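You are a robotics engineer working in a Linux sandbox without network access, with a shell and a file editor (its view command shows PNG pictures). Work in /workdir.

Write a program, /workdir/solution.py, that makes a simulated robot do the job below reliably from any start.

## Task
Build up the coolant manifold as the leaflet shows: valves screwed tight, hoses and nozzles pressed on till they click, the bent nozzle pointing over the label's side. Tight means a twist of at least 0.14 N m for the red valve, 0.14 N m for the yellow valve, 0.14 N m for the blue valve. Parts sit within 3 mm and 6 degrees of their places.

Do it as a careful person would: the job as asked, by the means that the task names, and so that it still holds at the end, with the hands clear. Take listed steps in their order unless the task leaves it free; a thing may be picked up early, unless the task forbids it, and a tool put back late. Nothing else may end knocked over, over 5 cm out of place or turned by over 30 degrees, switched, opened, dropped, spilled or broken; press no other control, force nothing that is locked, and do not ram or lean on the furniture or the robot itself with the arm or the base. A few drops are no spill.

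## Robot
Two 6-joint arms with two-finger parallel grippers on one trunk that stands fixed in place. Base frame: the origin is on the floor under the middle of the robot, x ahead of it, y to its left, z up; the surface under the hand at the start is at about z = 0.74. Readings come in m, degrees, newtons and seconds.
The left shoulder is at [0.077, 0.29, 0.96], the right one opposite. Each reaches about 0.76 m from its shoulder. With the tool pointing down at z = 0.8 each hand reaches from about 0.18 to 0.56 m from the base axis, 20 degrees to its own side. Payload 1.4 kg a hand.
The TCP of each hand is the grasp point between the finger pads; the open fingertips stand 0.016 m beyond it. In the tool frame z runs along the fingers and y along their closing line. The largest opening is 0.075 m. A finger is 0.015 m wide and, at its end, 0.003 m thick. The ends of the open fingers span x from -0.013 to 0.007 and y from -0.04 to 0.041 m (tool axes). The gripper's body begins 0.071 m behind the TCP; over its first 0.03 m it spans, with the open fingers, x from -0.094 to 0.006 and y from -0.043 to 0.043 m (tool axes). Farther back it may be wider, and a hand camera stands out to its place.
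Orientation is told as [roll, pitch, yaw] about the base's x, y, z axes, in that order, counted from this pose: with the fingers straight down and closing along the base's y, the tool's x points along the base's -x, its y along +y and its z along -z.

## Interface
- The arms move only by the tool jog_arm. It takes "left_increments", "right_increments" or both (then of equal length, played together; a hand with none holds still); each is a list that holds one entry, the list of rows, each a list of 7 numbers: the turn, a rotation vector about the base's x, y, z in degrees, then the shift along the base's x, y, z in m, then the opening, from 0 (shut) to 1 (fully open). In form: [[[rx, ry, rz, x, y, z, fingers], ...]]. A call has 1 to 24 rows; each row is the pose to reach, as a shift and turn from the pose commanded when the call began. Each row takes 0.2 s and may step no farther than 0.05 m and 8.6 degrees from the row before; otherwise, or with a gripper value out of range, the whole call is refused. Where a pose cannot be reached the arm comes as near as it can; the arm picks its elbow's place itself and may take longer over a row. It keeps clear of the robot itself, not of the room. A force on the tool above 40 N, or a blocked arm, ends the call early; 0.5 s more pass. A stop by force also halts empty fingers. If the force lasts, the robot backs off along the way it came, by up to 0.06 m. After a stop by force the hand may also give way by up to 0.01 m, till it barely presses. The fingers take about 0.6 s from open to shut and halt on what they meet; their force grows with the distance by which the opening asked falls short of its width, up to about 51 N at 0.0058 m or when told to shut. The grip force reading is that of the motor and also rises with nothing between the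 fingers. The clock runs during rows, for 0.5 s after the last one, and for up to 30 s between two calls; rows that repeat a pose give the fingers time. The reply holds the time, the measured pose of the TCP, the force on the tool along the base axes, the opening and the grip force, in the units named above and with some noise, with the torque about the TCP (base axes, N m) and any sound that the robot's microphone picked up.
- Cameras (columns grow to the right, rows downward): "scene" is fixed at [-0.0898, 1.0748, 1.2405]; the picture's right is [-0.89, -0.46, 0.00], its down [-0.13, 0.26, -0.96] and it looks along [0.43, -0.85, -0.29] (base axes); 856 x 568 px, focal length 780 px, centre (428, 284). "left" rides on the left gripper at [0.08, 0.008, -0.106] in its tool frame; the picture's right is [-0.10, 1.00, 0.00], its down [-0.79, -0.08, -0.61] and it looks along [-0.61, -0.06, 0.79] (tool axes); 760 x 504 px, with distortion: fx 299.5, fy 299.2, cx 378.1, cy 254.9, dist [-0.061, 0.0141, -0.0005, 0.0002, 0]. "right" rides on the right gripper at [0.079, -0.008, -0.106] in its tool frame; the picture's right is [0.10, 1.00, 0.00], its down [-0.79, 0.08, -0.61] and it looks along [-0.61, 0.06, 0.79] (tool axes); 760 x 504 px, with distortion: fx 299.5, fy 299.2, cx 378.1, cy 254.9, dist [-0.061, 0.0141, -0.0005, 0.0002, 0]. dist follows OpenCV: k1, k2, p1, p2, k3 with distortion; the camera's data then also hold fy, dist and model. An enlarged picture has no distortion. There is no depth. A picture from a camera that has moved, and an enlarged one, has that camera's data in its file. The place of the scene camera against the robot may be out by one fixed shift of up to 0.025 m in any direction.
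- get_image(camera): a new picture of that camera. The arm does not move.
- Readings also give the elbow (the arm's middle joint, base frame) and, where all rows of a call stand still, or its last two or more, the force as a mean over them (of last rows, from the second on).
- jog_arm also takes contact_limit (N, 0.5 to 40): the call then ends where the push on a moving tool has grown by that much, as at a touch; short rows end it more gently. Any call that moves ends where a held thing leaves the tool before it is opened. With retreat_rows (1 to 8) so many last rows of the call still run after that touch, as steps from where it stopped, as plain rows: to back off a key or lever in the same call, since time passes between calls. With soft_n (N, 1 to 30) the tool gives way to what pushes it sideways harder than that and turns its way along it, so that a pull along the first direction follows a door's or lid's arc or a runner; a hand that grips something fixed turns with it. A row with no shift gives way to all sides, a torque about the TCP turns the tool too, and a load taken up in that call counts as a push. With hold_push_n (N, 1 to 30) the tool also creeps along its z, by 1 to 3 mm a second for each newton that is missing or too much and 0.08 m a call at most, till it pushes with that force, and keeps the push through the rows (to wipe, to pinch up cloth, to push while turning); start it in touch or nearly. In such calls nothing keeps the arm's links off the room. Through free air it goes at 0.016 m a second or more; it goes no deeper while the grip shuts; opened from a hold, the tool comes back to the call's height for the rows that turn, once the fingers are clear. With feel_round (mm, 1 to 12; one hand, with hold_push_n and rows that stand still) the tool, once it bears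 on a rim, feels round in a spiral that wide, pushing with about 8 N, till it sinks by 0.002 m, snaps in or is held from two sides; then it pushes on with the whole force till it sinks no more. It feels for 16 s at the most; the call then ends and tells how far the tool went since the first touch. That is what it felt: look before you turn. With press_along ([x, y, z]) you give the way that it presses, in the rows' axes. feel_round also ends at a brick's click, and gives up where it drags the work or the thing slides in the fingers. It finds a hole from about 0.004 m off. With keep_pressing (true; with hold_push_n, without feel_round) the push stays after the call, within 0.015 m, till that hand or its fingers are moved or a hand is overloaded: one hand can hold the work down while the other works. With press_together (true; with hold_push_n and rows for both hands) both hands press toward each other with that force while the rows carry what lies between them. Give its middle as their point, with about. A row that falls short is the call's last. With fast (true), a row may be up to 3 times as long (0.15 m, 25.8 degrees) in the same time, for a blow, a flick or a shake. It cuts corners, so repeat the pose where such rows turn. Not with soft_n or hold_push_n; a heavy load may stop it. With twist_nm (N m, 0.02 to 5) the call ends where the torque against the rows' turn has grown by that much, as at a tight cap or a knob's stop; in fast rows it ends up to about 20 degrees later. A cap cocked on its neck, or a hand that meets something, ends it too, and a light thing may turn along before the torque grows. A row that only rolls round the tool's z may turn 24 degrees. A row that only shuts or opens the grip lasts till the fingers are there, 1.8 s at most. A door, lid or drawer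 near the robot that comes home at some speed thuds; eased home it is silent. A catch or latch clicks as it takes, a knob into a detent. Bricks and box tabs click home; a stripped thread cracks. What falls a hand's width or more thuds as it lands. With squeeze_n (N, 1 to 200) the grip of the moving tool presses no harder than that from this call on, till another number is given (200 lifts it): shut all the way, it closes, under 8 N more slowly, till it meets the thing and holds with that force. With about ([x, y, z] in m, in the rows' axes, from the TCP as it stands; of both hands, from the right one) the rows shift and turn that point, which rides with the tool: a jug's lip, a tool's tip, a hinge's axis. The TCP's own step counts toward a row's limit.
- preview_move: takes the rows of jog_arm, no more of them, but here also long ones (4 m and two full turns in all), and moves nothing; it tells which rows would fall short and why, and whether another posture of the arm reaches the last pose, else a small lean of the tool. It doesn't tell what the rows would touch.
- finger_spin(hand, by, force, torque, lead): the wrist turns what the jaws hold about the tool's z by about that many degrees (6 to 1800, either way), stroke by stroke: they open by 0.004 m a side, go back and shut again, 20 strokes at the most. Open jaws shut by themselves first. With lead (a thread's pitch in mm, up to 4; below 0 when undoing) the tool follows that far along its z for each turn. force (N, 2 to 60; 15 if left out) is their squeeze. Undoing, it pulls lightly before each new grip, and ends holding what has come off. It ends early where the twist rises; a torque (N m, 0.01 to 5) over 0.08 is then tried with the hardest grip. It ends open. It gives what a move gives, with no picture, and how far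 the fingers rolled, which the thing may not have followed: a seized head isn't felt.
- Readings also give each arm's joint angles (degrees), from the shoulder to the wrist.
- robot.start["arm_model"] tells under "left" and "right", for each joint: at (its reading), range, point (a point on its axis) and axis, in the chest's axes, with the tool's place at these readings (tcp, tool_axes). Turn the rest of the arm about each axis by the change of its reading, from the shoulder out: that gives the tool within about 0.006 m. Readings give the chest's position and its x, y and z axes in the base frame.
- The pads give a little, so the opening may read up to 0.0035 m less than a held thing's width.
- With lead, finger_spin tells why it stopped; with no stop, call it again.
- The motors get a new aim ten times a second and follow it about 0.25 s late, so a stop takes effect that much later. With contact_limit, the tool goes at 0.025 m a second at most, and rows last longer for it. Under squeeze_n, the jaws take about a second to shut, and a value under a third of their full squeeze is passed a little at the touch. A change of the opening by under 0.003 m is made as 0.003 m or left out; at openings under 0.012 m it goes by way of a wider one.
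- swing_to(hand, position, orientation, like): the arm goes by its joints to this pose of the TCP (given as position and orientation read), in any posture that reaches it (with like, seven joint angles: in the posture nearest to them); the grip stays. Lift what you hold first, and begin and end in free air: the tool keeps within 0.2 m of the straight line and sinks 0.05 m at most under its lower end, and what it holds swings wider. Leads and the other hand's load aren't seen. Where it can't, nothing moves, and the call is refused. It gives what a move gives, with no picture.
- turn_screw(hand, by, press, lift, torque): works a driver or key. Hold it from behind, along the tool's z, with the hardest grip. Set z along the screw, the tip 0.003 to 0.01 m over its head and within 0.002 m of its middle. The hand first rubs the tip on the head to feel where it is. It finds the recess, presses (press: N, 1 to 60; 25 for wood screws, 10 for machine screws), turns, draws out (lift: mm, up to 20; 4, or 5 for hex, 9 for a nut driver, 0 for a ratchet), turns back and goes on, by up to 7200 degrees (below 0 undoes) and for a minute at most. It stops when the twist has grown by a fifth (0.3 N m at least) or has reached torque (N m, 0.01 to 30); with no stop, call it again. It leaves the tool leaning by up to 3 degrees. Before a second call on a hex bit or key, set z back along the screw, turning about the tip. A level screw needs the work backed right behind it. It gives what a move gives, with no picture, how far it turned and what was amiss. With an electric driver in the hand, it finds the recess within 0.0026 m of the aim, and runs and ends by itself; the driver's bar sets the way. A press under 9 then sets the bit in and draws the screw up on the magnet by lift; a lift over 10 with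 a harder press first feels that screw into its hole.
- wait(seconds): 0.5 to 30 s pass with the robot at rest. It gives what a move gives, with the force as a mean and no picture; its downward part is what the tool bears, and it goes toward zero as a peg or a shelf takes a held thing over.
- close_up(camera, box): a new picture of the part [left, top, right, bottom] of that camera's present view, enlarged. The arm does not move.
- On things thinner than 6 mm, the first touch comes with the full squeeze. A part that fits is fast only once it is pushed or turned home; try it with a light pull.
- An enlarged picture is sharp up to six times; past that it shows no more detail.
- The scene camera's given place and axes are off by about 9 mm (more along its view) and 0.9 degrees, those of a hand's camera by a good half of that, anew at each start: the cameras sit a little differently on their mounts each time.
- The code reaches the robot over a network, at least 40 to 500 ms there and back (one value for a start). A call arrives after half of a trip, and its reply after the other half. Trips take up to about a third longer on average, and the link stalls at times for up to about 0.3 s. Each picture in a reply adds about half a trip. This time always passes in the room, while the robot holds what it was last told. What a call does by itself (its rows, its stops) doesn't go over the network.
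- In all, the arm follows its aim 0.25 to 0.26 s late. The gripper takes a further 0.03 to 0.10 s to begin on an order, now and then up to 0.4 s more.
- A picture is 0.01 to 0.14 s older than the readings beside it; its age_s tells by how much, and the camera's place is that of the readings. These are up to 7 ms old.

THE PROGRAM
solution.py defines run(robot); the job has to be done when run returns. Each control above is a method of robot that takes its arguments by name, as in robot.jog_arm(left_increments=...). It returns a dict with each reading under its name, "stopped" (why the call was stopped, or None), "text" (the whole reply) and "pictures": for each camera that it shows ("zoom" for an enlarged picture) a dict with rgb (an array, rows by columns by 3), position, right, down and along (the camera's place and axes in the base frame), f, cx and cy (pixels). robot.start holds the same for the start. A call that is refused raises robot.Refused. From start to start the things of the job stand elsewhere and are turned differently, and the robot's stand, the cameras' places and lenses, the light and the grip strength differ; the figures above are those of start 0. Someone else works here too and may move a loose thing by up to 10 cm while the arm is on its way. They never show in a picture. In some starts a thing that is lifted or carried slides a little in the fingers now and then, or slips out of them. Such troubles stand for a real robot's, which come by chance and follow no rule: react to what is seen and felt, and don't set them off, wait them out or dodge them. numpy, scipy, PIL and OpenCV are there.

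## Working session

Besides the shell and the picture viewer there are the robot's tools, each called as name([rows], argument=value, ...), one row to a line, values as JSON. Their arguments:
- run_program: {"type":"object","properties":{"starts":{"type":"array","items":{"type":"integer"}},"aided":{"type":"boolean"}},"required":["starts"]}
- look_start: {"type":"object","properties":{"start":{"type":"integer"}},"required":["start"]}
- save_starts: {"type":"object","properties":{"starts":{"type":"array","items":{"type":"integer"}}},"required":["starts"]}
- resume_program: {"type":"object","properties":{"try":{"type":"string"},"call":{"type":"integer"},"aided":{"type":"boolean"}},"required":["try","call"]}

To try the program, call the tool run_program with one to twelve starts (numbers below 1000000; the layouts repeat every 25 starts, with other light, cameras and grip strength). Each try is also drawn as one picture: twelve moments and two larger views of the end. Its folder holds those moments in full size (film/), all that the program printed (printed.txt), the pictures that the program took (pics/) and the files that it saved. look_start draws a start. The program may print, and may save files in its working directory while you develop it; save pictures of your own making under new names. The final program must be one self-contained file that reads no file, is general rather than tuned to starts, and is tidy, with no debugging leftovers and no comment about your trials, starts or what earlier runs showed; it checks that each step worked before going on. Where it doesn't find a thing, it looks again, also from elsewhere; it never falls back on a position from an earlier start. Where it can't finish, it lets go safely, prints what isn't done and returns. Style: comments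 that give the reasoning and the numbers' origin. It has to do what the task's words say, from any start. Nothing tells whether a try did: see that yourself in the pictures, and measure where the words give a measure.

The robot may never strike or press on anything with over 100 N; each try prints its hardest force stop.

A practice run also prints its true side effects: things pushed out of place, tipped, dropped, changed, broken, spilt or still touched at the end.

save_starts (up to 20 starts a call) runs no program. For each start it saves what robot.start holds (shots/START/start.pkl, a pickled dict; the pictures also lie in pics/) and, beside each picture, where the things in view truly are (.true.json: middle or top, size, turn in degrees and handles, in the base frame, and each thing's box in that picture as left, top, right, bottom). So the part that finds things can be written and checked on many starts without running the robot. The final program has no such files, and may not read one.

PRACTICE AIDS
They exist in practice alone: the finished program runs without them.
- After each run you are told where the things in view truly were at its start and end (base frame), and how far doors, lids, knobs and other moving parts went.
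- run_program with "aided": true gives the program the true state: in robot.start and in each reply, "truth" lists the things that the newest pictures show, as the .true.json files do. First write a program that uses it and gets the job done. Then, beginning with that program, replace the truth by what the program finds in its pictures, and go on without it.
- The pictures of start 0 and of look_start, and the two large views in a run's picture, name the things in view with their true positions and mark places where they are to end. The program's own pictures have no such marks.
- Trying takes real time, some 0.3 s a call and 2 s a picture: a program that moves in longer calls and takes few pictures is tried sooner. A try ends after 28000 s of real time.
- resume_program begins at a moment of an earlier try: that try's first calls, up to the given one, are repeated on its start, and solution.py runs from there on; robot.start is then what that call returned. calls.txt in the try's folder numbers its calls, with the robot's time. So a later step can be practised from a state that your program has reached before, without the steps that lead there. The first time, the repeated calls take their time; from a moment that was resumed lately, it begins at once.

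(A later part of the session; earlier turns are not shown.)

run_program(starts=[0,3,5,11])

```text
start 0: the program ran to its end; ended at 188 s after 88 calls; force stops 0; side effects: none; picture: runs/041_start0/film.png
truly, at the start (base frame, m): red valve middle [0.535, 0.257, 0.753], turned -179.0 degrees; long jointed hose middle [0.586, -0.301, 0.798], turned -105.0 degrees; jet nozzle middle [0.587, 0.022, 0.748], turned -7.0 degrees; yellow valve middle [0.597, 0.369, 0.753], turned -52.0 degrees; short jointed hose middle [0.407, -0.34, 0.751], turned -60.0 degrees; fan nozzle middle [0.288, -0.251, 0.749], turned -90.0 degrees; blue valve middle [0.565, 0.169, 0.753], turned 63.0 degrees; medium jointed hose middle [0.43, -0.017, 0.751], turned -55.0 degrees; bent nozzle middle [0.586, -0.052, 0.749], turned 165.0 degrees; valve block middle [0.47, 0.33, 0.748], turned -90.0 degrees; hose board middle [0.602, -0.243, 0.751], turned -105.0 degrees
truly, at the end (base frame, m): red valve middle [0.48, 0.145, 0.809], turned 107.0 degrees; long jointed hose middle [0.586, -0.301, 0.798], turned -105.0 degrees; jet nozzle middle [0.587, 0.022, 0.748], turned -7.0 degrees; yellow valve middle [0.597, 0.369, 0.753], turned -52.0 degrees; short jointed hose middle [0.407, -0.34, 0.751], turned -60.0 degrees; fan nozzle middle [0.288, -0.251, 0.749], turned -90.0 degrees; blue valve middle [0.565, 0.169, 0.753], turned 63.0 degrees; medium jointed hose middle [0.43, -0.017, 0.751], turned -55.0 degrees; bent nozzle middle [0.586, -0.052, 0.749], turned 165.0 degrees; scrap tray middle [0.46, 0.56, 0.754], turned -90.0 degrees; valve block middle [0.47, 0.33, 0.748], turned -90.0 degrees; cone head middle [0.44, 0.72, 0.784], turned -90.0 degrees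; hose board middle [0.602, -0.243, 0.751], turned -105.0 degrees

start 3: the program ran to its end; ended at 191 s after 102 calls; force stops 0; side effects: none; picture: runs/041_start3/film.png
truly, at the start (base frame, m): red valve middle [0.386, 0.175, 0.753], turned 60.0 degrees; long jointed hose middle [0.593, -0.269, 0.798], turned -65.0 degrees; jet nozzle middle [0.573, -0.077, 0.748], turned 151.0 degrees; yellow valve middle [0.329, 0.341, 0.753], turned -129.0 degrees; short jointed hose middle [0.426, -0.325, 0.751], turned 59.0 degrees; fan nozzle middle [0.545, 0.035, 0.749], turned -101.0 degrees; blue valve middle [0.541, 0.398, 0.753], turned -77.0 degrees; medium jointed hose middle [0.413, -0.005, 0.751], turned -130.0 degrees; bent nozzle middle [0.34, 0.089, 0.749], turned 79.0 degrees; valve block middle [0.47, 0.33, 0.748], turned -90.0 degrees; hose board middle [0.567, -0.215, 0.751], turned -65.0 degrees; leaflet middle [0.734, 0.146, 0.873], turned -85.0 degrees; scrap tray middle [0.46, 0.56, 0.754], turned -90.0 degrees
truly, at the end (base frame, m): red valve middle [0.48, 0.145, 0.809], turned -168.0 degrees; long jointed hose middle [0.593, -0.269, 0.798], turned -65.0 degrees; jet nozzle middle [0.573, -0.077, 0.748], turned 151.0 degrees; yellow valve middle [0.329, 0.341, 0.753], turned -129.0 degrees; short jointed hose middle [0.426, -0.325, 0.751], turned 59.0 degrees; fan nozzle middle [0.336, -0.078, 0.749], turned 139.0 degrees; blue valve middle [0.541, 0.398, 0.753], turned -77.0 degrees; medium jointed hose middle [0.413, -0.005, 0.751], turned -130.0 degrees; bent nozzle middle [0.34, 0.089, 0.749], turned 79.0 degrees; scrap tray middle [0.46, 0.56, 0.754], turned -90.0 degrees; valve block middle [0.47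, 0.33, 0.748], turned -90.0 degrees

start 5: the program ran to its end; ended at 189 s after 99 calls; force stops 0; side effects: none; picture: runs/041_start5/film.png
truly, at the start (base frame, m): red valve middle [0.386, 0.048, 0.753], turned 46.0 degrees; long jointed hose middle [0.6, -0.399, 0.798], turned -86.0 degrees; jet nozzle middle [0.555, -0.189, 0.748], turned -36.0 degrees; yellow valve middle [0.381, 0.184, 0.753], turned 40.0 degrees; short jointed hose middle [0.493, -0.278, 0.751], turned 45.0 degrees; fan nozzle middle [0.7, -0.328, 0.749], turned 162.0 degrees; blue valve middle [0.384, -0.068, 0.753], turned 169.0 degrees; medium jointed hose middle [0.558, -0.461, 0.751], turned 9.0 degrees; bent nozzle middle [0.595, -0.103, 0.749], turned 169.0 degrees; valve block middle [0.47, 0.18, 0.748], turned -90.0 degrees
truly, at the end (base frame, m): red valve middle [0.48, -0.005, 0.809], turned 130.0 degrees; long jointed hose middle [0.6, -0.399, 0.798], turned -86.0 degrees; jet nozzle middle [0.353, -0.32, 0.748], turned -130.0 degrees; yellow valve middle [0.381, 0.184, 0.753], turned 40.0 degrees; short jointed hose middle [0.493, -0.278, 0.751], turned 45.0 degrees; fan nozzle middle [0.7, -0.328, 0.749], turned 162.0 degrees; blue valve middle [0.384, -0.068, 0.753], turned 169.0 degrees; medium jointed hose middle [0.558, -0.461, 0.751], turned 9.0 degrees; bent nozzle middle [0.595, -0.103, 0.749], turned 169.0 degrees; cone head middle [0.44, 0.57, 0.784], turned -90.0 degrees; scrap tray middle [0.46, 0.41, 0.754], turned -90.0 degrees; valve block middle [0.47, 0.18, 0.748], turned -90.0 degrees; hose board middle [0.596, -0.339, 0.751], turned -86.0 degrees

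start 11: the program ran to its end; ended at 155 s after 88 calls; force stops 0; side effects: none; picture: runs/041_start11/film.png
truly, at the start (base frame, m): red valve middle [0.402, 0.259, 0.753], turned 76.0 degrees; long jointed hose middle [0.56, -0.505, 0.798], turned -58.0 degrees; jet nozzle middle [0.42, -0.053, 0.748], turned 58.0 degrees; yellow valve middle [0.559, 0.09, 0.753], turned -78.0 degrees; short jointed hose middle [0.364, -0.287, 0.751], turned 119.0 degrees; fan nozzle middle [0.276, -0.499, 0.749], turned 144.0 degrees; blue valve middle [0.62, 0.157, 0.753], turned 64.0 degrees; medium jointed hose middle [0.557, -0.264, 0.751], turned 159.0 degrees; bent nozzle middle [0.363, -0.192, 0.749], turned 76.0 degrees; valve block middle [0.47, 0.13, 0.748], turned -90.0 degrees; hose board middle [0.528, -0.454, 0.751], turned -58.0 degrees; scrap tray middle [0.46, 0.36, 0.754], turned -90.0 degrees
truly, at the end (base frame, m): red valve middle [0.48, -0.055, 0.809], turned 106.0 degrees; long jointed hose middle [0.56, -0.505, 0.798], turned -58.0 degrees; jet nozzle middle [0.42, -0.053, 0.748], turned 58.0 degrees; short jointed hose middle [0.364, -0.287, 0.751], turned 119.0 degrees; fan nozzle middle [0.276, -0.499, 0.749], turned 144.0 degrees; blue valve middle [0.62, 0.157, 0.753], turned 64.0 degrees; medium jointed hose middle [0.557, -0.264, 0.751], turned 159.0 degrees; bent nozzle middle [0.363, -0.192, 0.749], turned 76.0 degrees; scrap tray middle [0.46, 0.36, 0.754], turned -90.0 degrees; hose board middle [0.528, -0.454, 0.751], turned -58.0 degrees
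```

```bash
cd /workdir/dev; cat plan.py
```

```text
from world import *
#BEGIN
THREAD, SOCKET, PITCH = 0.009, 0.0122, 0.0015
COLUMNS = [list(column) for column in zip(VALVES, HOSES, NOZZLES)]
PAD = -0.003
TIP_CORNERS = np.array([[x, side, 0.016] for x in (-0.011, 0.006) for side in (-1, 1)])
HOLDS = {'valve': (36, 17), 'hose': (20.5, 36.5, 8, 52.5, 68.5), 'nozzle': (8.5,)}


def column_of(kind):
    return next(column for column in COLUMNS if kind in column)


def seat_of(kind):
    """Where the part belongs, in the manifold's frame."""
    column = column_of(kind)
    below = column[:column.index(kind)]
    return pose(p=PORTS[column[0].colour] + (sum(part.length - SOCKET for part in below) - THREAD) * UP)


def grid(*ranges):
    return [axis.ravel().astype(float) for axis in np.meshgrid(*ranges, indexing='ij')]


def turned(axis, degrees):
    return rot(np.multiply.outer(degrees, axis))


def about_z(degrees):
    return pose(turned(UP, degrees))


def grasp(heading, lean, height, depth=0.005):
    """The tool's pose in a part's frame when the axis, at this height, lies this deep between the pads."""
    R = turned(UP, heading) @ turned([0, -1.0, 0], lean) @ DOWN
    return pose(R, np.multiply.outer(height, UP) - R @ [PAD, 0, depth])


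def balls_of(kind, H):
    """A part at H in the tool frame, as balls along its axis."""
    z = np.linspace(0.009, kind.length - 0.007, 6)
    radius = np.interp(z / kind.length, [0, 0.6, 1], [0.014 if kind.family == 'valve' else 0.011, 0.012, 0.008 if kind.round else 0.018])
    return np.c_[apply(H, np.outer(z, UP)), radius]


def padded(balls, extra=0.006):
    """The body of the hand and the camera get a wider berth than the fingers, whose place is better known."""
    return balls + np.outer(ramp(-balls[:, 2], 0.0, 0.09) * extra, [0, 0, 0, 1])


def lowest_corner(tool, gap):
    """The height of the fingertips' lowest corner, with the pads this far apart (the tips are 3.3 mm thick)."""
    half = np.broadcast_to(gap / 2 + 0.0033, tool.shape[:-2])
    corners = TIP_CORNERS * np.stack([np.ones_like(half), half, np.ones_like(half)], -1)[..., None, :]
    return tool[..., 2, 3] + np.einsum('...ij,...j->...i', corners, tool[..., 2, :3]).min(-1)


def way_in(tool):
    """The way to come in between the fingers: as near to the vertical as the plane midway between them allows."""
    closing = tool[..., :3, 1]
    return unit(UP - closing * closing[..., 2:])


def pinches(kind, G):
    """Whether a finger would meet the fan's blade or the bent nozzle's spout before it meets the socket."""
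    if kind.round:
        return np.zeros(len(G), bool)
    points = ([[x, s * y, z] for x in (-3, 3) for s in (-1, 1) for y, z in ((11.5, 32), (13.5, 36), (16, 40), (15.6, 43))]
              if kind.colour == 'yellow' else [[-x, y, z] for x in (12, 17, 21.7) for y in (-4, 4) for z in (26, 33)])
    P = apply(inv(G), np.array(points) / 1000) * 1000
    covered = (P[..., 2] < 17) & (P[..., 0] < 7) & (P[..., 0] > -12 - (16 - P[..., 2]) * 83 / 87)
    return (covered & (np.abs(P[..., 1]) > 10.7)).any(1)


class Choice:
    """A grasp G (the tool in the part's frame) by an arm; the fingers come in at gap and stop at width."""

    def __init__(self, cost, arm, G, gap, width):
        self.cost, self.arm, self.G, self.gap, self.width = cost, arm, G, gap, width


def cheapest(choices):
    return min((choice for choice in choices if choice), key=lambda choice: choice.cost, default=None)


class Grasps:
    """Ways to take a part at pose T. The fingers close across its axis or, on a short lying part, end to end."""

    def __init__(self, kind, T):
        self.kind, self.T = kind, T
        down = -T[2, :3]
        foot = apply(T, kind.points)[:, 2].min()
        self.floor = TABLE if foot > TABLE + 0.005 else 0.3 * TABLE + 0.7 * foot
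        heights = [h / 1000 for h in HOLDS[kind.family] if h < kind.length * 1000 - 15]
        below = np.degrees(np.arctan2(down[1], down[0]))
        if abs(down[2]) < 0.7:
            tilt, flip, lean, height = grid(np.arange(-42, 43, 6), (0, 1), np.arange(45, 156, 5), heights)
            heading, lean = below + tilt + 180 * flip, lean * (1 - 2 * flip)
        else:
            heading, lean, height = grid(np.arange(0, 360, 10), np.arange(-20, 71, 5), heights)
        G = grasp(heading, lean, height, 0.004)
        width = np.where((kind.family == 'valve') & (height < 0.024), 0.0278, 0.022)
        if abs(down[2]) < 0.7 and kind.length < 0.065:
            roll, skew, slope, flip = grid(np.arange(-50, 51, 5), (-10, 0, 10), (-10, 0, 10), (-90, 90))
            R = turned(UP, below + roll) @ rot([0, -90, 0]) @ DOWN @ turned(UP, flip + skew) @ turned([1.0, 0, 0], slope)
            G = np.concatenate([G, pose(R, kind.middle - R @ [0.0, 0, 0.004])])
            width, lean, height = (np.r_[old, np.full(len(R), new)] for old, new in ((width, kind.length), (lean, np.nan), (height, kind.length / 2)))
        # Back off along the fingers till their tips, once shut, just clear the bench.
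        tool = T @ G
        back = np.maximum(0, (self.floor + 0.0008 - lowest_corner(tool, width)) / np.maximum(-tool[:, 2, 2], 0.05))
        G[:, :3, 3] -= G[:, :3, 2] * back[:, None]
        sine, cosine = np.abs(np.sin(np.radians(lean))), np.abs(np.cos(np.radians(lean)))
        overlap = np.where(np.isnan(lean), 0.014 - back, (0.012 - back) * sine + 0.008 * cosine)
        keep = (overlap > 0.001) & (tool[:, 2, 2] < -0.3) & (np.isnan(lean) | ~pinches(kind, G))
        self.G, self.lean, self.height, self.width = G[keep], lean[keep], height[keep], width[keep]
        slant = np.degrees(np.arcsin(np.abs(tool[keep, 2, 1]))) * (abs(down[2]) < 0.7)
        self.cost = 0.008 * slant ** 2 + 8 * ramp(overlap[keep], 0.007, 0.001) ** 2 + 8 * np.isnan(self.lean)

    def best(self, world, arm, extra=0.0, without=()):
        """The cheapest of these grasps for this arm, or None. Cost: each term is some 10 where it gets risky."""
        tool = self.T @ self.G
        margin = np.minimum(arm.ik(tool)[1], arm.ik(shifted(tool, 0.045 * UP))[1])
        cost = np.where(margin > 1.5, self.cost + extra + 12 * ramp(margin, 14, 1.5) ** 2, np.inf)
        order, best = np.argsort(cost)[:np.isfinite(cost).sum()], None
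        for batch in np.array_split(order, 1 + len(order) // 60):
            if not len(batch) or best and cost[batch[0]] > best.cost:
                break
            for width, (play, penalty) in itertools.product(set(self.width[batch]), ((0.014, 0.0), (0.008, 4.0))):
                pick, gap = batch[self.width[batch] == width], min(0.075, width + play)
                balls, way = padded(hand_balls(gap)), way_in(tool[pick])
                sunk = np.maximum(0, self.floor - lowest_corner(tool[pick], gap))
                at = shifted(tool[pick], way * (sunk / way[:, 2])[:, None])
                room = np.minimum(*(world.clearance(P, balls, [self.kind, *without], floor=False) for P in (at, shifted(at, 0.02 * way))))
                low = (apply(at, balls[:, :3])[..., 2] - balls[:, 3] - self.floor).min(-1)
                total = np.where((room > 0) & (low > -0.002), cost[pick] + penalty + 15 * ramp(room, 0.007, 0.0) ** 2, np.inf)
                if np.isfinite(total.min()):
                    best = cheapest([best, Choice(total.min(), arm, self.G[pick[total.argmin()]], gap, width)])
        return best


def fitting(world, arm, kind, G):
    """For parts held by the grasps G: the cost of this arm's best way to put them on their seat, and their turn then."""
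    seat = world.manifold @ seat_of(kind)
    turns = np.arange(0, 360, 10.0)
    tool = (seat @ about_z(turns))[None] @ G[:, None]
    q, margin = arm.ik(np.stack([tool, shifted(tool, 0.04 * UP)]))
    margin = margin.min(0)
    cost = np.where(margin > 3, 12 * ramp(margin, 18, 3) ** 2 + 0.05 * np.abs(q[0, ..., 4]) + 0.02 * np.abs(q[0, ..., 5]), np.inf)
    if not kind.round:
        cost += 0.02 * np.abs(off_turn(kind, turns))
    ok = np.isfinite(cost)
    room = world.clearance(tool[ok], padded(hand_balls(0.036)), column_of(kind))
    cost[ok] += np.where(room > 0.002, 15 * ramp(room, 0.015, 0.002) ** 2, np.inf)
    return cost.min(1), turns[cost.argmin(1)]


def off_turn(kind, turn):
    """How far a nozzle is turned from where it should point; the fan looks the same after half a turn."""
    period = 180 if kind.colour == 'yellow' else 360
    return (turn + period / 2) % period - period / 2


LEANS = np.arange(15, 86, 5.0)


def lean_costs(world, arm, kind, height):
    """The cost of fitting, for each of LEANS. Small leans press best; beyond 85 degrees the camera meets the bench."""
    return fitting(world, arm, kind, grasp(0 * LEANS, LEANS, height + 0 * LEANS))[0] + 0.15 * np.abs(LEANS - 45)


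def unlike(tool, near):
    return 0.0 if near is None else 0.15 * np.linalg.norm(rotvec(tool[:, :3, :3] @ near[:3, :3].T), axis=1)


def plan_any(world, arms, kind, near=None):
    """The safest way to take the part at all."""
    grasps = Grasps(kind, world.loose[kind])
    extra = 60 * np.abs(grasps.height - 0.45 * kind.length) + unlike(grasps.T @ grasps.G, near)
    return cheapest(grasps.best(world, arm, extra) for arm in arms)


def plan_direct(world, arms, kind, near=None):
    """The best way to take the part so that the same hand can fit it, with its camera on the socket's side."""
    grasps, choices = Grasps(kind, world.loose[kind]), []
    for arm in arms:
        extra = np.full(len(grasps.G), np.inf)
        for height in set(grasps.height[grasps.lean > 0]):
            if kind.family != 'valve' or height > 0.024:
                costs = lean_costs(world, arm, kind, height) + 150 * abs(height - HOLDS[kind.family][0] / 1000)
                for lean, cost in zip(LEANS, costs):
                    extra[(grasps.lean == lean) & (grasps.height == height)] = cost
        choices.append(grasps.best(world, arm, extra + grasps.cost + unlike(grasps.T @ grasps.G, near)))
    return cheapest(choices)


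def plan_laying(world, arms, arm, kind, H):
    """Where to lay a part that this arm holds at H, so that it can then be taken for fitting: its pose, or None."""
    x, y, heading = grid(np.arange(0.27, 0.44, 0.03), np.arange(-0.32, 0.33, 0.04), np.arange(0, 360, 15))
    lying = pose(turned(UP, heading) @ rot([0, kind.tilt, 0]), np.c_[x, y, np.full_like(x, TABLE + 0.011)]) @ pose(p=-kind.middle)
    height, later = HOLDS[kind.family][0] / 1000, np.full(len(x), 60.0)
    for other in arms:
        for lean, cost in zip(LEANS, lean_costs(world, other, kind, height)):
            if lean > kind.tilt - 42 and np.isfinite(cost):
                tool = lying @ grasp(0, lean, height)
                margin = np.minimum(other.ik(tool)[1], other.ik(shifted(tool, 0.045 * UP))[1])
                later = np.minimum(later, cost + 40 * ramp(margin, 25, 0) ** 2)
    room = world.distance(apply(lying, np.outer(np.linspace(0, kind.length, 4), UP)), [kind]).min(1)
    ports = np.linalg.norm(lying[:, None, :2, 3] - apply(world.manifold, list(PORTS.values()))[:, :2], axis=2).min(1)
    later += np.where(room > 0.025, 15 * ramp(room, 0.07, 0.025) + 8 * ramp(ports, 0.18, 0.1), np.inf)
    later += 10 * np.linalg.norm(lying[:, :2, 3] - arm.tool[:2, 3], axis=1)
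    # Of the rolls about its axis, those that leave the fingers level and upright; a nozzle rocks back from 30 degrees.
    rolls = np.arange(0, 360, 15.0)
    rests = np.array(kind.rolls if kind.colour == 'blue' else (0, 180))
    rock = 0 * rolls if kind.round else np.abs((rolls[:, None] - rests + 180) % 360 - 180).min(1)
    T = lying[:, None] @ about_z(rolls)
    tool = T @ inv(H)
    drop = np.maximum(TABLE - apply(T[0], kind.points)[..., 2].min(1), TABLE - lowest_corner(tool[0], arm.gap + 0.008))
    fall = apply(T[0], kind.points)[..., 2].min(1) + drop - TABLE
    T, tool = shifted(T, np.outer(drop, UP)), shifted(tool, np.outer(drop, UP))
    margin = np.minimum(arm.ik(tool)[1], arm.ik(shifted(tool, 0.045 * UP))[1])
    cost = later[:, None] + 0.01 * rock ** 2 + 1500 * fall + 20 * (1 + tool[..., 2, 2]) + 12 * ramp(margin, 14, 3) ** 2
    cost[(margin < 3) | (tool[..., 2, 2] > -0.5)] = np.inf
    order = np.argsort(cost, axis=None)[:min(600, np.isfinite(cost).sum())]
    T, tool, cost = T.reshape(-1, 4, 4)[order], tool.reshape(-1, 4, 4)[order], cost.ravel()[order]
    clear = world.clearance(tool, padded(hand_balls(min(0.075, arm.gap + 0.02))), [kind], floor=False) > 0.008
    for candidate in T[clear][:40:4]:
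        if plan_direct(world.supposing(loose={kind: candidate}), arms, kind):
            return candidate
    return T[clear][0] if clear.any() else None


def sweeps(world, arm, kind, height, gap):
    """The unbroken ranges of heading through which this arm can turn about a standing part: (lean, headings, joints)."""
    leans, headings = np.arange(5, 61, 5.0), np.arange(-180, 181, 5.0)
    lean, heading = grid(leans, headings)
    tool = world.manifold @ seat_of(kind) @ grasp(heading, lean, height + 0 * lean)
    q, margin = arm.ik(tool)
    ok = (margin > 7) & (np.abs(q[:, 4]) < 60)
    ok[ok] = world.clearance(tool[ok], padded(hand_balls(gap)), column_of(kind)) > 0.004
    for lean, row, joints in zip(leans, ok.reshape(len(leans), -1), q.reshape(len(leans), -1, 6)):
        for first, end in np.flatnonzero(np.diff(np.r_[0, row, 0])).reshape(-1, 2):
            yield lean, headings[first:end], joints[first:end]


VALVE_HOLD, VALVE_GAP, TOP_GAP = 0.040, 0.042, 0.040


def plan_screwing(world, arms, kind, near):
    """The arm, lean and end headings of the longest stroke; the arm that is there already gets 25 degrees' credit."""
    plans = [(headings[-1] - headings[0] - 0.8 * lean + 25 * (arm is near), arm, lean, headings[-1], headings[0])
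             for arm in arms for lean, headings, _ in sweeps(world, arm, kind, VALVE_HOLD, VALVE_GAP) if len(headings) > 6]
    return max(plans, key=lambda plan: plan[0])[1:] if plans else None


def plan_pressing(world, arms, kind, turn, near):
    """A grasp from above on a part that stands at this turn, from which it can be turned right (or nearer to that) and
    pressed hard: the arm, lean, and the headings before and after."""
    height, plans = top_hold(kind), []
    needed = 0.0 if kind.round else -off_turn(kind, turn)
    for arm in arms:
        for lean, headings, q in sweeps(world, arm, kind, height, TOP_GAP):
            ends = np.clip(headings + needed, headings[0], headings[-1])
            per_newton, give = yielding(q, np.zeros((len(q), 3)))
            pressed = q + 26 * per_newton
            room = np.minimum(pressed - LIMITS[:, 0], LIMITS[:, 1] - pressed).min(1)
            cost = np.interp(ends, headings, 2 * give + 10 * ramp(room, 4, -8) + 0.05 * np.abs(q[:, 4]) + 0.01 * np.abs(q[:, 5]))
            cost += 0.3 * np.abs(ends - headings - needed) + 15 * (np.abs(ends - headings - needed) > 0.5) + 6 * (arm is not near)
            cost += 0.02 * np.abs(q - arm.q).max(1) + 4 * ramp(np.minimum(ends - headings[0], headings[-1] - ends), 15, 0)
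            for error in (-8, 8):
                cost[pinches(kind, grasp(headings - turn + error, lean + 0 * headings, height + 0 * headings, 0.007))] = np.inf
            plans.append((cost.min(), arm, lean, headings[cost.argmin()], ends[cost.argmin()]))
    best = min(plans, key=lambda plan: plan[0], default=[np.inf])
    return best[1:] if np.isfinite(best[0]) else None


def top_hold(kind):
    return 0.010 if kind.family == 'nozzle' else 0.0365
```

```bash
cd /workdir/dev; cat world.py shapes.py kin.py
```

```text
from parts import *
#BEGIN
def solid(x, y, z, radius=0.0):
    """A box (ranges in mm) whose sides are grown by radius; with no extent in x and y it is a cylinder."""
    low, high = np.array([x, y, z], float).T / 1000
    return pose(p=(low + high) / 2), (high - low) / 2, radius / 1000


def cylinder(z0, z1, radius, y=0.0):
    return solid((0, 0), (y, y), (z0, z1), radius)


def solids_of(kind, T):
    length = kind.length * 1000
    own = {'valve': [cylinder(9, 23, 13.9), cylinder(23, 49, 12.2), cylinder(0, 61, 7)],
           'hose': [cylinder(0, length - 16, 11), cylinder(0, length, 7)],
           'nozzle': [cylinder(0, 17, 11), cylinder(0, length, 6.5)]}[kind.family]
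    if not kind.round:
        own.append(solid((0, 0), (-13, 13), (27, 43), 3) if kind.colour == 'yellow' else solid((-18, 0), (0, 0), (25, 34), 4))
    return [(T @ frame, half, radius) for frame, half, radius in own]


MANIFOLD_SOLIDS = ([solid((-19.5, 19.5), (-105, 105), (-20, BLOCK_TOP)), solid((-23.5, 23.5), (-129, 129), (-20, 3)),
                    solid((-15, 15), (-123, 123), (-20, 6)), solid((-8, 8), (-113, -105), (-20, 22))]
                   + [cylinder(0, RING_TOP, RING_RADIUS, port[1] * 1000) for port in PORTS.values()])
STAND = solid((-300, 165), (-500, 500), (0, 900))


def distance_to(solids, P):
    nearest = np.full(P.shape[:-1], 1.0)
    for frame, half, radius in solids:
        d = np.abs((P - frame[:3, 3]) @ frame[:3, :3]) - half
        across = np.hypot(np.maximum(d[..., 0], 0), np.maximum(d[..., 1], 0)) + np.minimum(np.maximum(d[..., 0], d[..., 1]), 0) - radius
        nearest = np.minimum(nearest, np.hypot(np.maximum(across, 0), np.maximum(d[..., 2], 0)) + np.minimum(np.maximum(across, d[..., 2]), 0))
    return nearest


def hand_balls(gap):
    """The hand as balls (x, y, z, radius) in the tool frame; the fingers' balls are points on their faces."""
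    balls = []
    for back in (0, 7, 15, 24, 35, 50, 70, 87):
        edge, thick = np.interp(back, [0, 35, 70], [-11, -42, -94]), 3.5 + 0.2 * back + 0.0015 * back ** 2
        for x in np.linspace(6, edge, 3 + back // 15):
            balls += [(x, side * (gap * 500 + out), 16 - back, 0) for side in (-1, 1) for out in (0, thick)]
    balls += [(x, y, -86, 18) for x in (-80, -44, -8) for y in (-30, 0, 30)]
    balls += [(-44, 0, -125, 42), (-44, 0, -175, 50), (-44, 0, -235, 42), (20, 0, -122, 13), (50, 0, -118, 13), (85, 0, -112, 21)]
    return np.array(balls) / 1000


class Clutter:
    """A height map of all that stands on the bench and is neither the manifold nor a part."""
    CELL, CORNER, SHAPE = 0.0025, np.array([0.15, -0.7]), (320, 560)
    LEVELS = np.r_[0.016, 0.024, np.arange(0.035, 0.3, 0.03)]

    def __init__(self):
        self.grid = self.CORNER + self.CELL * np.stack(np.indices(self.SHAPE), -1)
        self.votes = np.zeros(self.SHAPE + (4,), np.float32)
        self.distances = None

    def add(self, view, known, weight=1.0):
        """A cell is taken where the picture shows no bench both at its foot and 10 mm over it."""
        C = view.camera
        bench = np.maximum(view.map('bench'), known)
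        level = np.median(view.smooth[::4, ::4, 1][view.map('bench')[::4, ::4] > 0.5].tolist() or [120])
        paper = view.map('wood') < 0.5
        paper = (paper & (view.smooth.min(2) > 1.15 * level)).astype(np.float32)
        free, usable = 0, 1
        for height in (0.001, 0.011):
            P = apply(inv(C), np.concatenate([self.grid, np.full(self.SHAPE + (1,), TABLE + height)], -1))
            uv = view.project(P)
            inside = view.inside(uv, 2) & (P[..., 2] > 0.55 * np.linalg.norm(P, axis=-1))
            free = np.maximum(free, inside * (sample(view.map('bench'), uv) > 0.5))
            usable = usable * inside * (sample(known, uv) == 0)
        usable = np.maximum(usable, free)
        steep = weight * usable * ((C[2, 3] - TABLE) / np.linalg.norm(P, axis=-1)) ** 4
        taken = 1 - free
        self.votes += np.stack([2 * free, taken, taken * sample(view.map('wood'), uv), taken * sample(paper, uv)], -1) * steep[..., None]
        self.distances = None

    def forget(self, points):
        """Clear the cells under a part that was taken for clutter before it was found."""
        mask = np.zeros(self.SHAPE, np.uint8)
        draw(mask, ((points[:, :2] - self.CORNER) / self.CELL)[:, ::-1])
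        self.votes[(grown(mask, 4) > 0) & (self.votes[..., 2] < 0.5 * self.votes[..., 1])] = 0
        self.distances = None

    def heights(self):
        free, taken, wood, paper = np.moveaxis(self.votes, -1, 0)
        solid_ = cv2.morphologyEx((taken > free).astype(np.uint8), cv2.MORPH_OPEN, np.ones((3, 3), np.uint8))
        share = lambda votes: cv2.blur(votes * solid_, (9, 9)) / (cv2.blur(taken * solid_, (9, 9)) + 1e-9)
        heights = np.where(share(wood) > 0.3, 0.016, 0.035) * solid_
        heights[cv2.distanceTransform(solid_, cv2.DIST_L2, 5) * self.CELL > 0.022] += 0.008
        sheet = cv2.morphologyEx((solid_ * share(paper) > 0.3).astype(np.uint8), cv2.MORPH_OPEN, np.ones((9, 9), np.uint8))
        sheet[self.grid[..., 0] < 0.5] = 0
        behind = np.maximum.accumulate(grown(sheet, 4) & grown(solid_, 0), 0)
        return np.maximum(heights, np.minimum(1.4 * self.CELL * behind.cumsum(0), 0.29))

    def distance(self, P):
        if self.distances is None:
            heights = self.heights()
            self.distances = np.stack([cv2.distanceTransform((heights <= below).astype(np.uint8), cv2.DIST_L2, 5)
                                       for below in np.r_[0, self.LEVELS[:-1] + 1e-4]], -1) * self.CELL - self.CELL
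        i, j = np.moveaxis(np.clip(np.round((P[..., :2] - self.CORNER) / self.CELL), 0, np.array(self.SHAPE) - 1).astype(int), -1, 0)
        across, over = np.minimum(self.distances[i, j], 1), (P[..., 2:] - TABLE - self.LEVELS).astype(np.float32)
        return np.where((across > 0) & (over > 0), np.hypot(across, over), np.maximum(across, over)).min(-1)


class World:
    def __init__(self, calibration):
        self.calibration, self.clutter = calibration, Clutter()
        self.loose, self.placed, self.built = {}, {}, {}

    @property
    def manifold(self):
        return self.calibration.manifold

    def supposing(self, loose=(), built=()):
        """The same world with some parts put elsewhere or fitted."""
        other = copy.copy(self)
        other.built = {**self.built, **dict(built)}
        other.loose = {kind: T for kind, T in {**self.loose, **dict(loose)}.items() if kind not in other.built}
        return other

    def fixed_body(self):
        return MANIFOLD + [piece for kind, T in self.built.items() for piece in placed(kind.body, T)]

    def solids(self, without=()):
        M = self.manifold
        things = [(kind, M @ T) for kind, T in {**self.built, **self.placed}.items()] + list(self.loose.items())
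        return ([STAND] + [(M @ frame, half, radius) for frame, half, radius in MANIFOLD_SOLIDS]
                + [piece for kind, T in things if kind not in without for piece in solids_of(kind, T)])

    def distance(self, P, without=()):
        """From points to the nearest thing on the bench, or 0.06 where nothing is nearer than that."""
        nearest = np.minimum(self.clutter.distance(P), 0.11)
        flat, out = P.reshape(-1, 3), nearest.reshape(-1)
        for piece in self.solids(without):
            reach = np.abs(piece[0][:3, :3]) @ (piece[1] + [piece[2], piece[2], 0]) + 0.08
            near = np.nonzero((np.abs(flat - piece[0][:3, 3]) < reach).all(1))[0]
            out[near] = np.minimum(out[near], distance_to([piece], flat[near]))
        return nearest

    def clearance(self, T, balls, without=(), floor=True):
        P = apply(T, balls[:, :3])
        nearest = self.distance(P, without)
        return ((np.minimum(nearest, P[..., 2] - TABLE) if floor else nearest) - balls[:, 3]).min(-1)

    def route(self, arm, goal, balls, without=()):
        """Joint waypoints to the goal that keep 30 mm from everything, except as they leave and arrive."""
        start, lift = arm.q, np.array([0, -1.0, 0, 0, 0, 0])
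        high = np.array([0, -10, 95, 20, 0, 0])
        routes = [[goal]] + [[(start + goal) / 2 + angle * lift, goal] for angle in (8, 16, 26)]
        routes += [[start + a * lift, goal + b * lift, goal] for a, b in ((8, 8), (4, 18), (18, 4), (18, 18), (30, 30), (45, 45))]
        for keep in ([1, 0, 0, 0, 1, 1], [1, 0, 0, 1, 1, 1], [1, 0.5, 0.5, 0.5, 1, 1]):
            routes.append([high + keep * (start - high), high + keep * (goal - high), goal])
        best = None
        for route in routes:
            T = arm.fk(subdivide(arm.hand, [start] + route, 0.015, 6))
            room = self.clearance(T, balls, without)
            gone = np.r_[0, np.cumsum(np.linalg.norm(np.diff(T[:, :3, 3], axis=0), axis=1))]
            needed = np.minimum(0.03, np.minimum(0.7 * room[0] + 0.15 * gone, 0.7 * room[-1] + 0.15 * (gone[-1] - gone)))
            spare = (room - needed)[1:-1].min(initial=1.0)
            if best is None or spare > best[0]:
                best = spare, route
            if spare >= 0:
                break
        return best[1]
from vis import *
#BEGIN
COLOURS = ('red', 'yellow', 'blue')
PORT_SPACING, RING_RADIUS, BLOCK_TOP, RING_TOP = 75.0, 15.8, 28.0, 39.7
PORTS = {colour: np.array([0, k * PORT_SPACING, RING_TOP]) / 1000 for colour, k in zip(COLOURS, (1, 0, -1))}
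RINGS = [(lathe([(BLOCK_TOP, RING_RADIUS), (RING_TOP - 1, RING_RADIUS), (RING_TOP, RING_RADIUS - 1)])
          + port * [1, 1, 0], colour) for colour, port in PORTS.items()]


def ball(top):
    return lathe([(top - 12, 5), (top - 9.5, 6.5), (top - 7, 7), (top - 5, 7), (top - 2.5, 6.2), (top - 1, 5.27), (top, 3.9)])


def valve(colour):
    return [(lathe([(0, 4.9), (2.5, 4.9)]), 'brass'), (lathe([(2.5, 5.7), (9, 5.7)]), None),
            (lathe([(9, 13), (10, 13.9), (22, 13.9), (23, 13)]), 'brass'),
            (lathe([(23, 11), (47, 11), (49, 9)]), colour), (lathe([(31.3, 12.4), (38.5, 12.4)]), colour),
            (ball(61), colour)]


def hose(links):
    body = [(lathe([(0, 10.2), (0.7, 11), (12, 11), (16.3, 6.4)]), 'grey')]
    body += [(lathe([(z, 10.4), (z + 1, 11), (z + 7.8, 11), (z + 15.8, 6.7)]), 'grey') for z in 16 * np.arange(1, links + 1)]
    return body + [(ball(27.5 + 16 * links), 'grey')]


def nozzle(colour):
    body = [lathe([(0, 10.3), (0.7, 11), (12.1, 11)]), lathe([(12.1, 10.55), (15, 10.55), (21, 6.9)])]
    if colour == 'red':
        body += [lathe([(21, 6.9), (45, 2.9)])]
    elif colour == 'yellow':
        body += [np.vstack([block([-3, 3], [-5, 5], [20]), block([-3, 3], [-16, 16], [40]), block([-2.5, 2.5], [-15.6, 15.6], [43])])]
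    else:
        body += [lathe([(21, 6.9), (35.4, 6.9), (38, 3.8)]),
                 apply(pose(rot([0, -90, 0]), [0, 0, 0.0295]), lathe([(3, 5.57), (21.7, 3.33)]))]
    return [(points, colour) for points in body]


def finger(side, gap, grow=0.0):
    """One finger in the tool frame: a triangular plate, flat inside, thickening toward its root."""
    inner = gap * 500 - grow
    return np.vstack([block([x0 - grow, 6 + grow], [side * inner, side * (inner + thick + 2 * grow)], [z])
                      for x0, thick, z in ((-6, 3, 16 + grow), (-94, 30, -71))])


def gripper(gap, grow=0.0):
    return [(finger(side, gap, grow), None) for side in (-1, 1)] + [(block([-94, 8], [-50, 50], [-100, -66]), None)]
import numpy as np, cv2, pickle, time, itertools, copy
from scipy.spatial.transform import Rotation

UP = np.array([0.0, 0.0, 1.0])
TABLE = 0.74
SIDE = {'left': 1.0, 'right': -1.0}
DOWN = np.diag([-1.0, 1.0, -1.0])

def unit(v):
    v = np.asarray(v, float)
    return v / np.linalg.norm(v, axis=-1, keepdims=True)

def rot(vector_deg):
    return Rotation.from_rotvec(vector_deg, degrees=True).as_matrix()

def rotvec(R):
    return Rotation.from_matrix(R).as_rotvec(degrees=True)

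def pose(R=None, p=None):
    R = np.eye(3) if R is None else np.asarray(R)
    p = np.zeros(3) if p is None else np.asarray(p)
    T = np.zeros(np.broadcast_shapes(R.shape[:-2], p.shape[:-1]) + (4, 4))
    T[..., :3, :3], T[..., :3, 3], T[..., 3, 3] = R, p, 1.0
    return T

inv = np.linalg.inv

def apply(T, P):
    return np.asarray(P) @ np.swapaxes(T[..., :3, :3], -1, -2) + (T[..., None, :3, 3] if T.ndim > 2 else T[:3, 3])

def shifted(T, d):
    T = T.copy(); T[..., :3, 3] += d
    return T

UPPER, FORE, FORE_BEND, WRIST = 0.264, 0.2522, 13.76, 0.074
WRIST_IN_TOOL = np.array([-0.044, 0.0, -0.1663])
LIMITS = np.array([[-148, 148], [-88, 118], [13.76, 175], [-88, 81], [-88, 88], [-118, 118]], float)

def fk(hand, q):
    q = np.asarray(q, float)
    a = np.radians(q)
    zero = np.zeros(q.shape[:-1])
    er = np.stack([np.cos(a[..., 0]), np.sin(a[..., 0]), zero], -1)
    et = np.cross(UP, er)
    def ray(t): return np.sin(t)[..., None] * er + np.cos(t)[..., None] * UP
    pitch = a[..., 1] + a[..., 2] + a[..., 3]
    shoulder = np.array([0.06, 0.3 * SIDE[hand], 0.96]) + 0.02 * er
    elbow = shoulder + UPPER * ray(a[..., 1])
    wrist = elbow + FORE * ray(a[..., 1] + a[..., 2] - np.radians(FORE_BEND))
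    R = np.stack([ray(pitch + np.pi / 2), et, ray(pitch)], -1)
    R = R @ Rotation.from_euler('XZ', a[..., 4:6].reshape(-1, 2)).as_matrix().reshape(R.shape)
    return pose(R, wrist + WRIST * ray(pitch) - R @ WRIST_IN_TOOL), elbow, wrist

def ik(hand, T):
    R = T[..., :3, :3]
    w = T[..., :3, 3] + R @ WRIST_IN_TOOL - [0.06, 0.3 * SIDE[hand], 0.96]
    q1 = np.arctan2(w[..., 1], w[..., 0])
    er = np.stack([np.cos(q1), np.sin(q1), 0 * q1], -1)
    z = R[..., :, 2]
    q5 = np.arcsin(np.clip(-(z * np.cross(UP, er)).sum(-1), -1, 1))
    pitch = np.arctan2((z * er).sum(-1), z[..., 2]) % (2 * np.pi)
    n5 = np.cos(pitch)[..., None] * er - np.sin(pitch)[..., None] * UP
    q6 = np.arctan2(-(R[..., :, 1] * n5).sum(-1), (R[..., :, 0] * n5).sum(-1))
    r = np.hypot(w[..., 0], w[..., 1]) - 0.02 - WRIST * np.sin(pitch)
    h = w[..., 2] - WRIST * np.cos(pitch)
    span = np.hypot(r, h)
    bend = np.arccos(np.clip((span ** 2 - UPPER ** 2 - FORE ** 2) / (2 * UPPER * FORE), -1, 1))
    q2 = np.arctan2(r, h) - np.arctan2(FORE * np.sin(bend), UPPER + FORE * np.cos(bend))
    q3 = bend + np.radians(FORE_BEND)
    q = np.degrees(np.stack([q1, q2, q3, pitch - q2 - q3, q5, q6], -1))
    room = np.minimum(q - LIMITS[:, 0], LIMITS[:, 1] - q)
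    room[..., 2] = np.minimum(LIMITS[2, 1] - q[..., 2], (UPPER + FORE - span) * 500)
    return q, room.min(-1)

def read_pose(reply, hand):
    R = Rotation.from_euler('xyz', reply[hand + '_orientation'], degrees=True).as_matrix() @ DOWN
    return pose(R, reply[hand + '_position'])

def read_joints(reply, hand):
    a = np.array(reply[hand + '_joint angles'], float)
    s = -SIDE[hand]
    return np.array([s * a[0], a[1], a[3], a[4], s * (a[5] - 90), s * a[6]])

def tool_pose(p, heading=0.0, lean=0.0, side=0.0):
    return pose(rot([0, 0, heading]) @ rot([side, 0, 0]) @ rot([0, -lean, 0]) @ DOWN, p)
```

```bash
cd /workdir; for s in 0 3 5 11; do echo == $s; tail -n 32 runs/041_start$s/out.txt | cut -c1-200; done 2>&1 | head -90
```

```text
== 0
[73 159s] put red valve [0.04] [340.]
[76 168s]   at 21 [ 0.26  0.99 20.65] [0.7 0.3 0.3]  
[77 168s] held red valve 0.82 [-3.9  0.6  0.   0.5  1.6  0.1] gap 0.0207
[77 168s]   seat 0.95 [ 0.2 -3.5  0.7  1.4 -0.7  0.2] [0.5 0.3 0.2]
[80 173s]   at 13 [-1.52 -0.01 11.27] [ 1.2 -0.4  1.9]  
[81 173s] held red valve 0.78 [-2.2 -4.9 -0.   0.4  1.6 -0. ] gap 0.0207
[81 173s]   seat 0.86 [-1.2  1.1 -2.7  0.3  0.  -0.1] [0.6 0.3 0.2]
[83 177s]   at 10 [ 0.35 -0.14 10.18] [ 0.2 -0.1  1. ]  
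[84 179s]   at 6 [0.05 0.17 7.6 ] [ 0.7 -0.4  0.9]  
[85 180s]   at 3 [ 2.7  -0.27  5.43] [ 1.6 -0.2  0.3]  
[86 180s] held red valve 0.62 [-11.5  18.4   0.   -0.1   1.1  -0.3] gap 0.0209
[86 180s]   seat 0.86 [-0.4 -0.4 -1.4 -0.2  0.3  0. ] [0.6 0.3 0.2]
[86 180s]   in? [ 2.62 -1.04  5.16]
[87 183s] screw red valve left 5.0 90.0 -130.0
[88 187s] Traceback (most recent call last):
  File "solution.py", line 2020, in run
    try: go(Rec(robot))
         ~~^^^^^^^^^^^^
  File "solution.py", line 2025, in go
    try: J.build()
         ~~~~~~~^^
  File "solution.py", line 1959, in build
    self.advance(kind, tries)
    ~~~~~~~~~~~~^^^^^^^^^^^^^
  File "solution.py", line 1932, in advance
    return self.screw(kind) if kind.family == 'valve' else self.press_from_above(kind)
           ~~~~~~~~~~^^^^^^
  File "solution.py", line 1796, in screw
    heading = np.clip(turn_of(inv(self.world.manifold) @ arm.tool @ DOWN), last, first)
                              ~~~~~~~~~~~~~~~~~~~~~~~~~~~~~~~~~~~~^~~~~~
ValueError: matmul: Input operand 1 has a mismatch in its core dimension 0, with gufunc signature (n?,k),(k,m?)->(n?,m?) (size 3 is different from 4)

== 3
[88 172s]   at 21 [-0.91  0.72 19.63] [-0.1 -0.8  0.9]  
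[89 172s] held red valve 0.76 [ 3.  -6.6  0.   0.1  0.1  0.2] gap 0.0206
[89 172s]   seat 0.92 [-1.1  0.6  4.3  1.7 -0.3 -1.6] [0.6 0.3 0.2]
[92 177s]   at 13 [ 1.11 -0.57 13.67] [1.7 0.8 0.1]  
[93 177s] held red valve 0.76 [ 2.5  8.4 -0.   0.7  0.1 -0.2] gap 0.0206
[93 177s]   seat 0.92 [-0.4 -0.  -0.5 -0.  -0.2 -0.3] [0.6 0.3 0.2]
[95 180s]   at 10 [-1.67  0.58  9.54] [-0.2 -0.6  1.3]  
[97 182s]   at 10 [ 0.02 -0.23 10.77] [ 0.2 -0.1  0. ]  
[98 184s]   at 6 [ 1.   -0.53  7.07] [1.2 0.  0. ]  
[99 185s]   at 3 [ 2.53 -0.73  6.31] [ 0.5 -1.   2.1]  
[100 185s] held red valve 0.57 [-4.4 26.5 -0.  -0.5 -0.1 -0.4] gap 0.0206
[100 185s]   seat 0.89 [ 1.  -0.5 -0.4 -0.2  0.2 -0.1] [0.6 0.3 0.2]
[100 185s]   in? [ 2.23 -0.86  6.07]
[101 187s] screw red valve left 5.0 90.0 -130.0
[102 191s] Traceback (most recent call last):
  File "solution.py", line 2020, in run
    try: go(Rec(robot))
         ~~^^^^^^^^^^^^
  File "solution.py", line 2025, in go
    try: J.build()
         ~~~~~~~^^
  File "solution.py", line 1959, in build
    self.advance(kind, tries)
    ~~~~~~~~~~~~^^^^^^^^^^^^^
  File "solution.py", line 1932, in advance
    return self.screw(kind) if kind.family == 'valve' else self.press_from_above(kind)
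           ~~~~~~~~~~^^^^^^
  File "solution.py", line 1796, in screw
    heading = np.clip(turn_of(inv(self.world.manifold) @ arm.tool @ DOWN), last, first)
                              ~~~~~~~~~~~~~~~~~~~~~~~~~~~~~~~~~~~~^~~~~~
ValueError: matmul: Input operand 1 has a mismatch in its core dimension 0, with gufunc signature (n?,k),(k,m?)->(n?,m?) (size 3 is different from 4)

== 5
[86 165s] put red valve [3.49] [340.]
[89 173s]   at 21 [-0.38 -1.23 20.46] [-0.1 -0.3  0.7]  
[90 173s] held red valve 0.9 [-0.8 -3.6 -0.   0.2 -0.2  0.2] gap 0.0207
[90 173s]   seat 0.92 [-5.4  3.9  1.   1.  -2.1 -1.1] [0.6 0.5 0.2]
[92 177s]   at 13 [-0.19 -0.09 12.96] [-0.2 -0.6  1.4]  
[93 177s] held red valve 0.87 [-1.4 -6.8 -0.  -0.1 -0.1  0. ] gap 0.0207
[93 177s]   seat 0.83 [ 0.2  2.9 -0.1 -0.2 -0.1 -0.3] [0.6 0.5 0.1]
[94 179s]   at 10 [-0.26  0.51 10.32] [ 0.5 -0.7  0.5]  
[95 180s]   at 6 [ 0.89 -0.54  7.25] [ 0.1 -1.1  0.4]  
[96 182s]   at 3 [ 0.84 -0.49  6.39] [-0.5 -0.4  1.8]  
[97 182s] held red valve 0.74 [ -8.9 -19.7   0.    0.3  -0.4  -0.2] gap 0.0207
[97 182s]   seat 0.93 [ 1.1  4.3  0.9 -0.   0.1 -0.2] [0.5 0.4 0.1]
[97 182s]   in? [ 1.16 -1.01  6.44]
[98 184s] screw red valve right 10.0 125.0 -55.0
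[99 189s] Traceback (most recent call last):
  File "solution.py", line 2020, in run
    try: go(Rec(robot))
         ~~^^^^^^^^^^^^
  File "solution.py", line 2025, in go
    try: J.build()
         ~~~~~~~^^
  File "solution.py", line 1959, in build
    self.advance(kind, tries)
```

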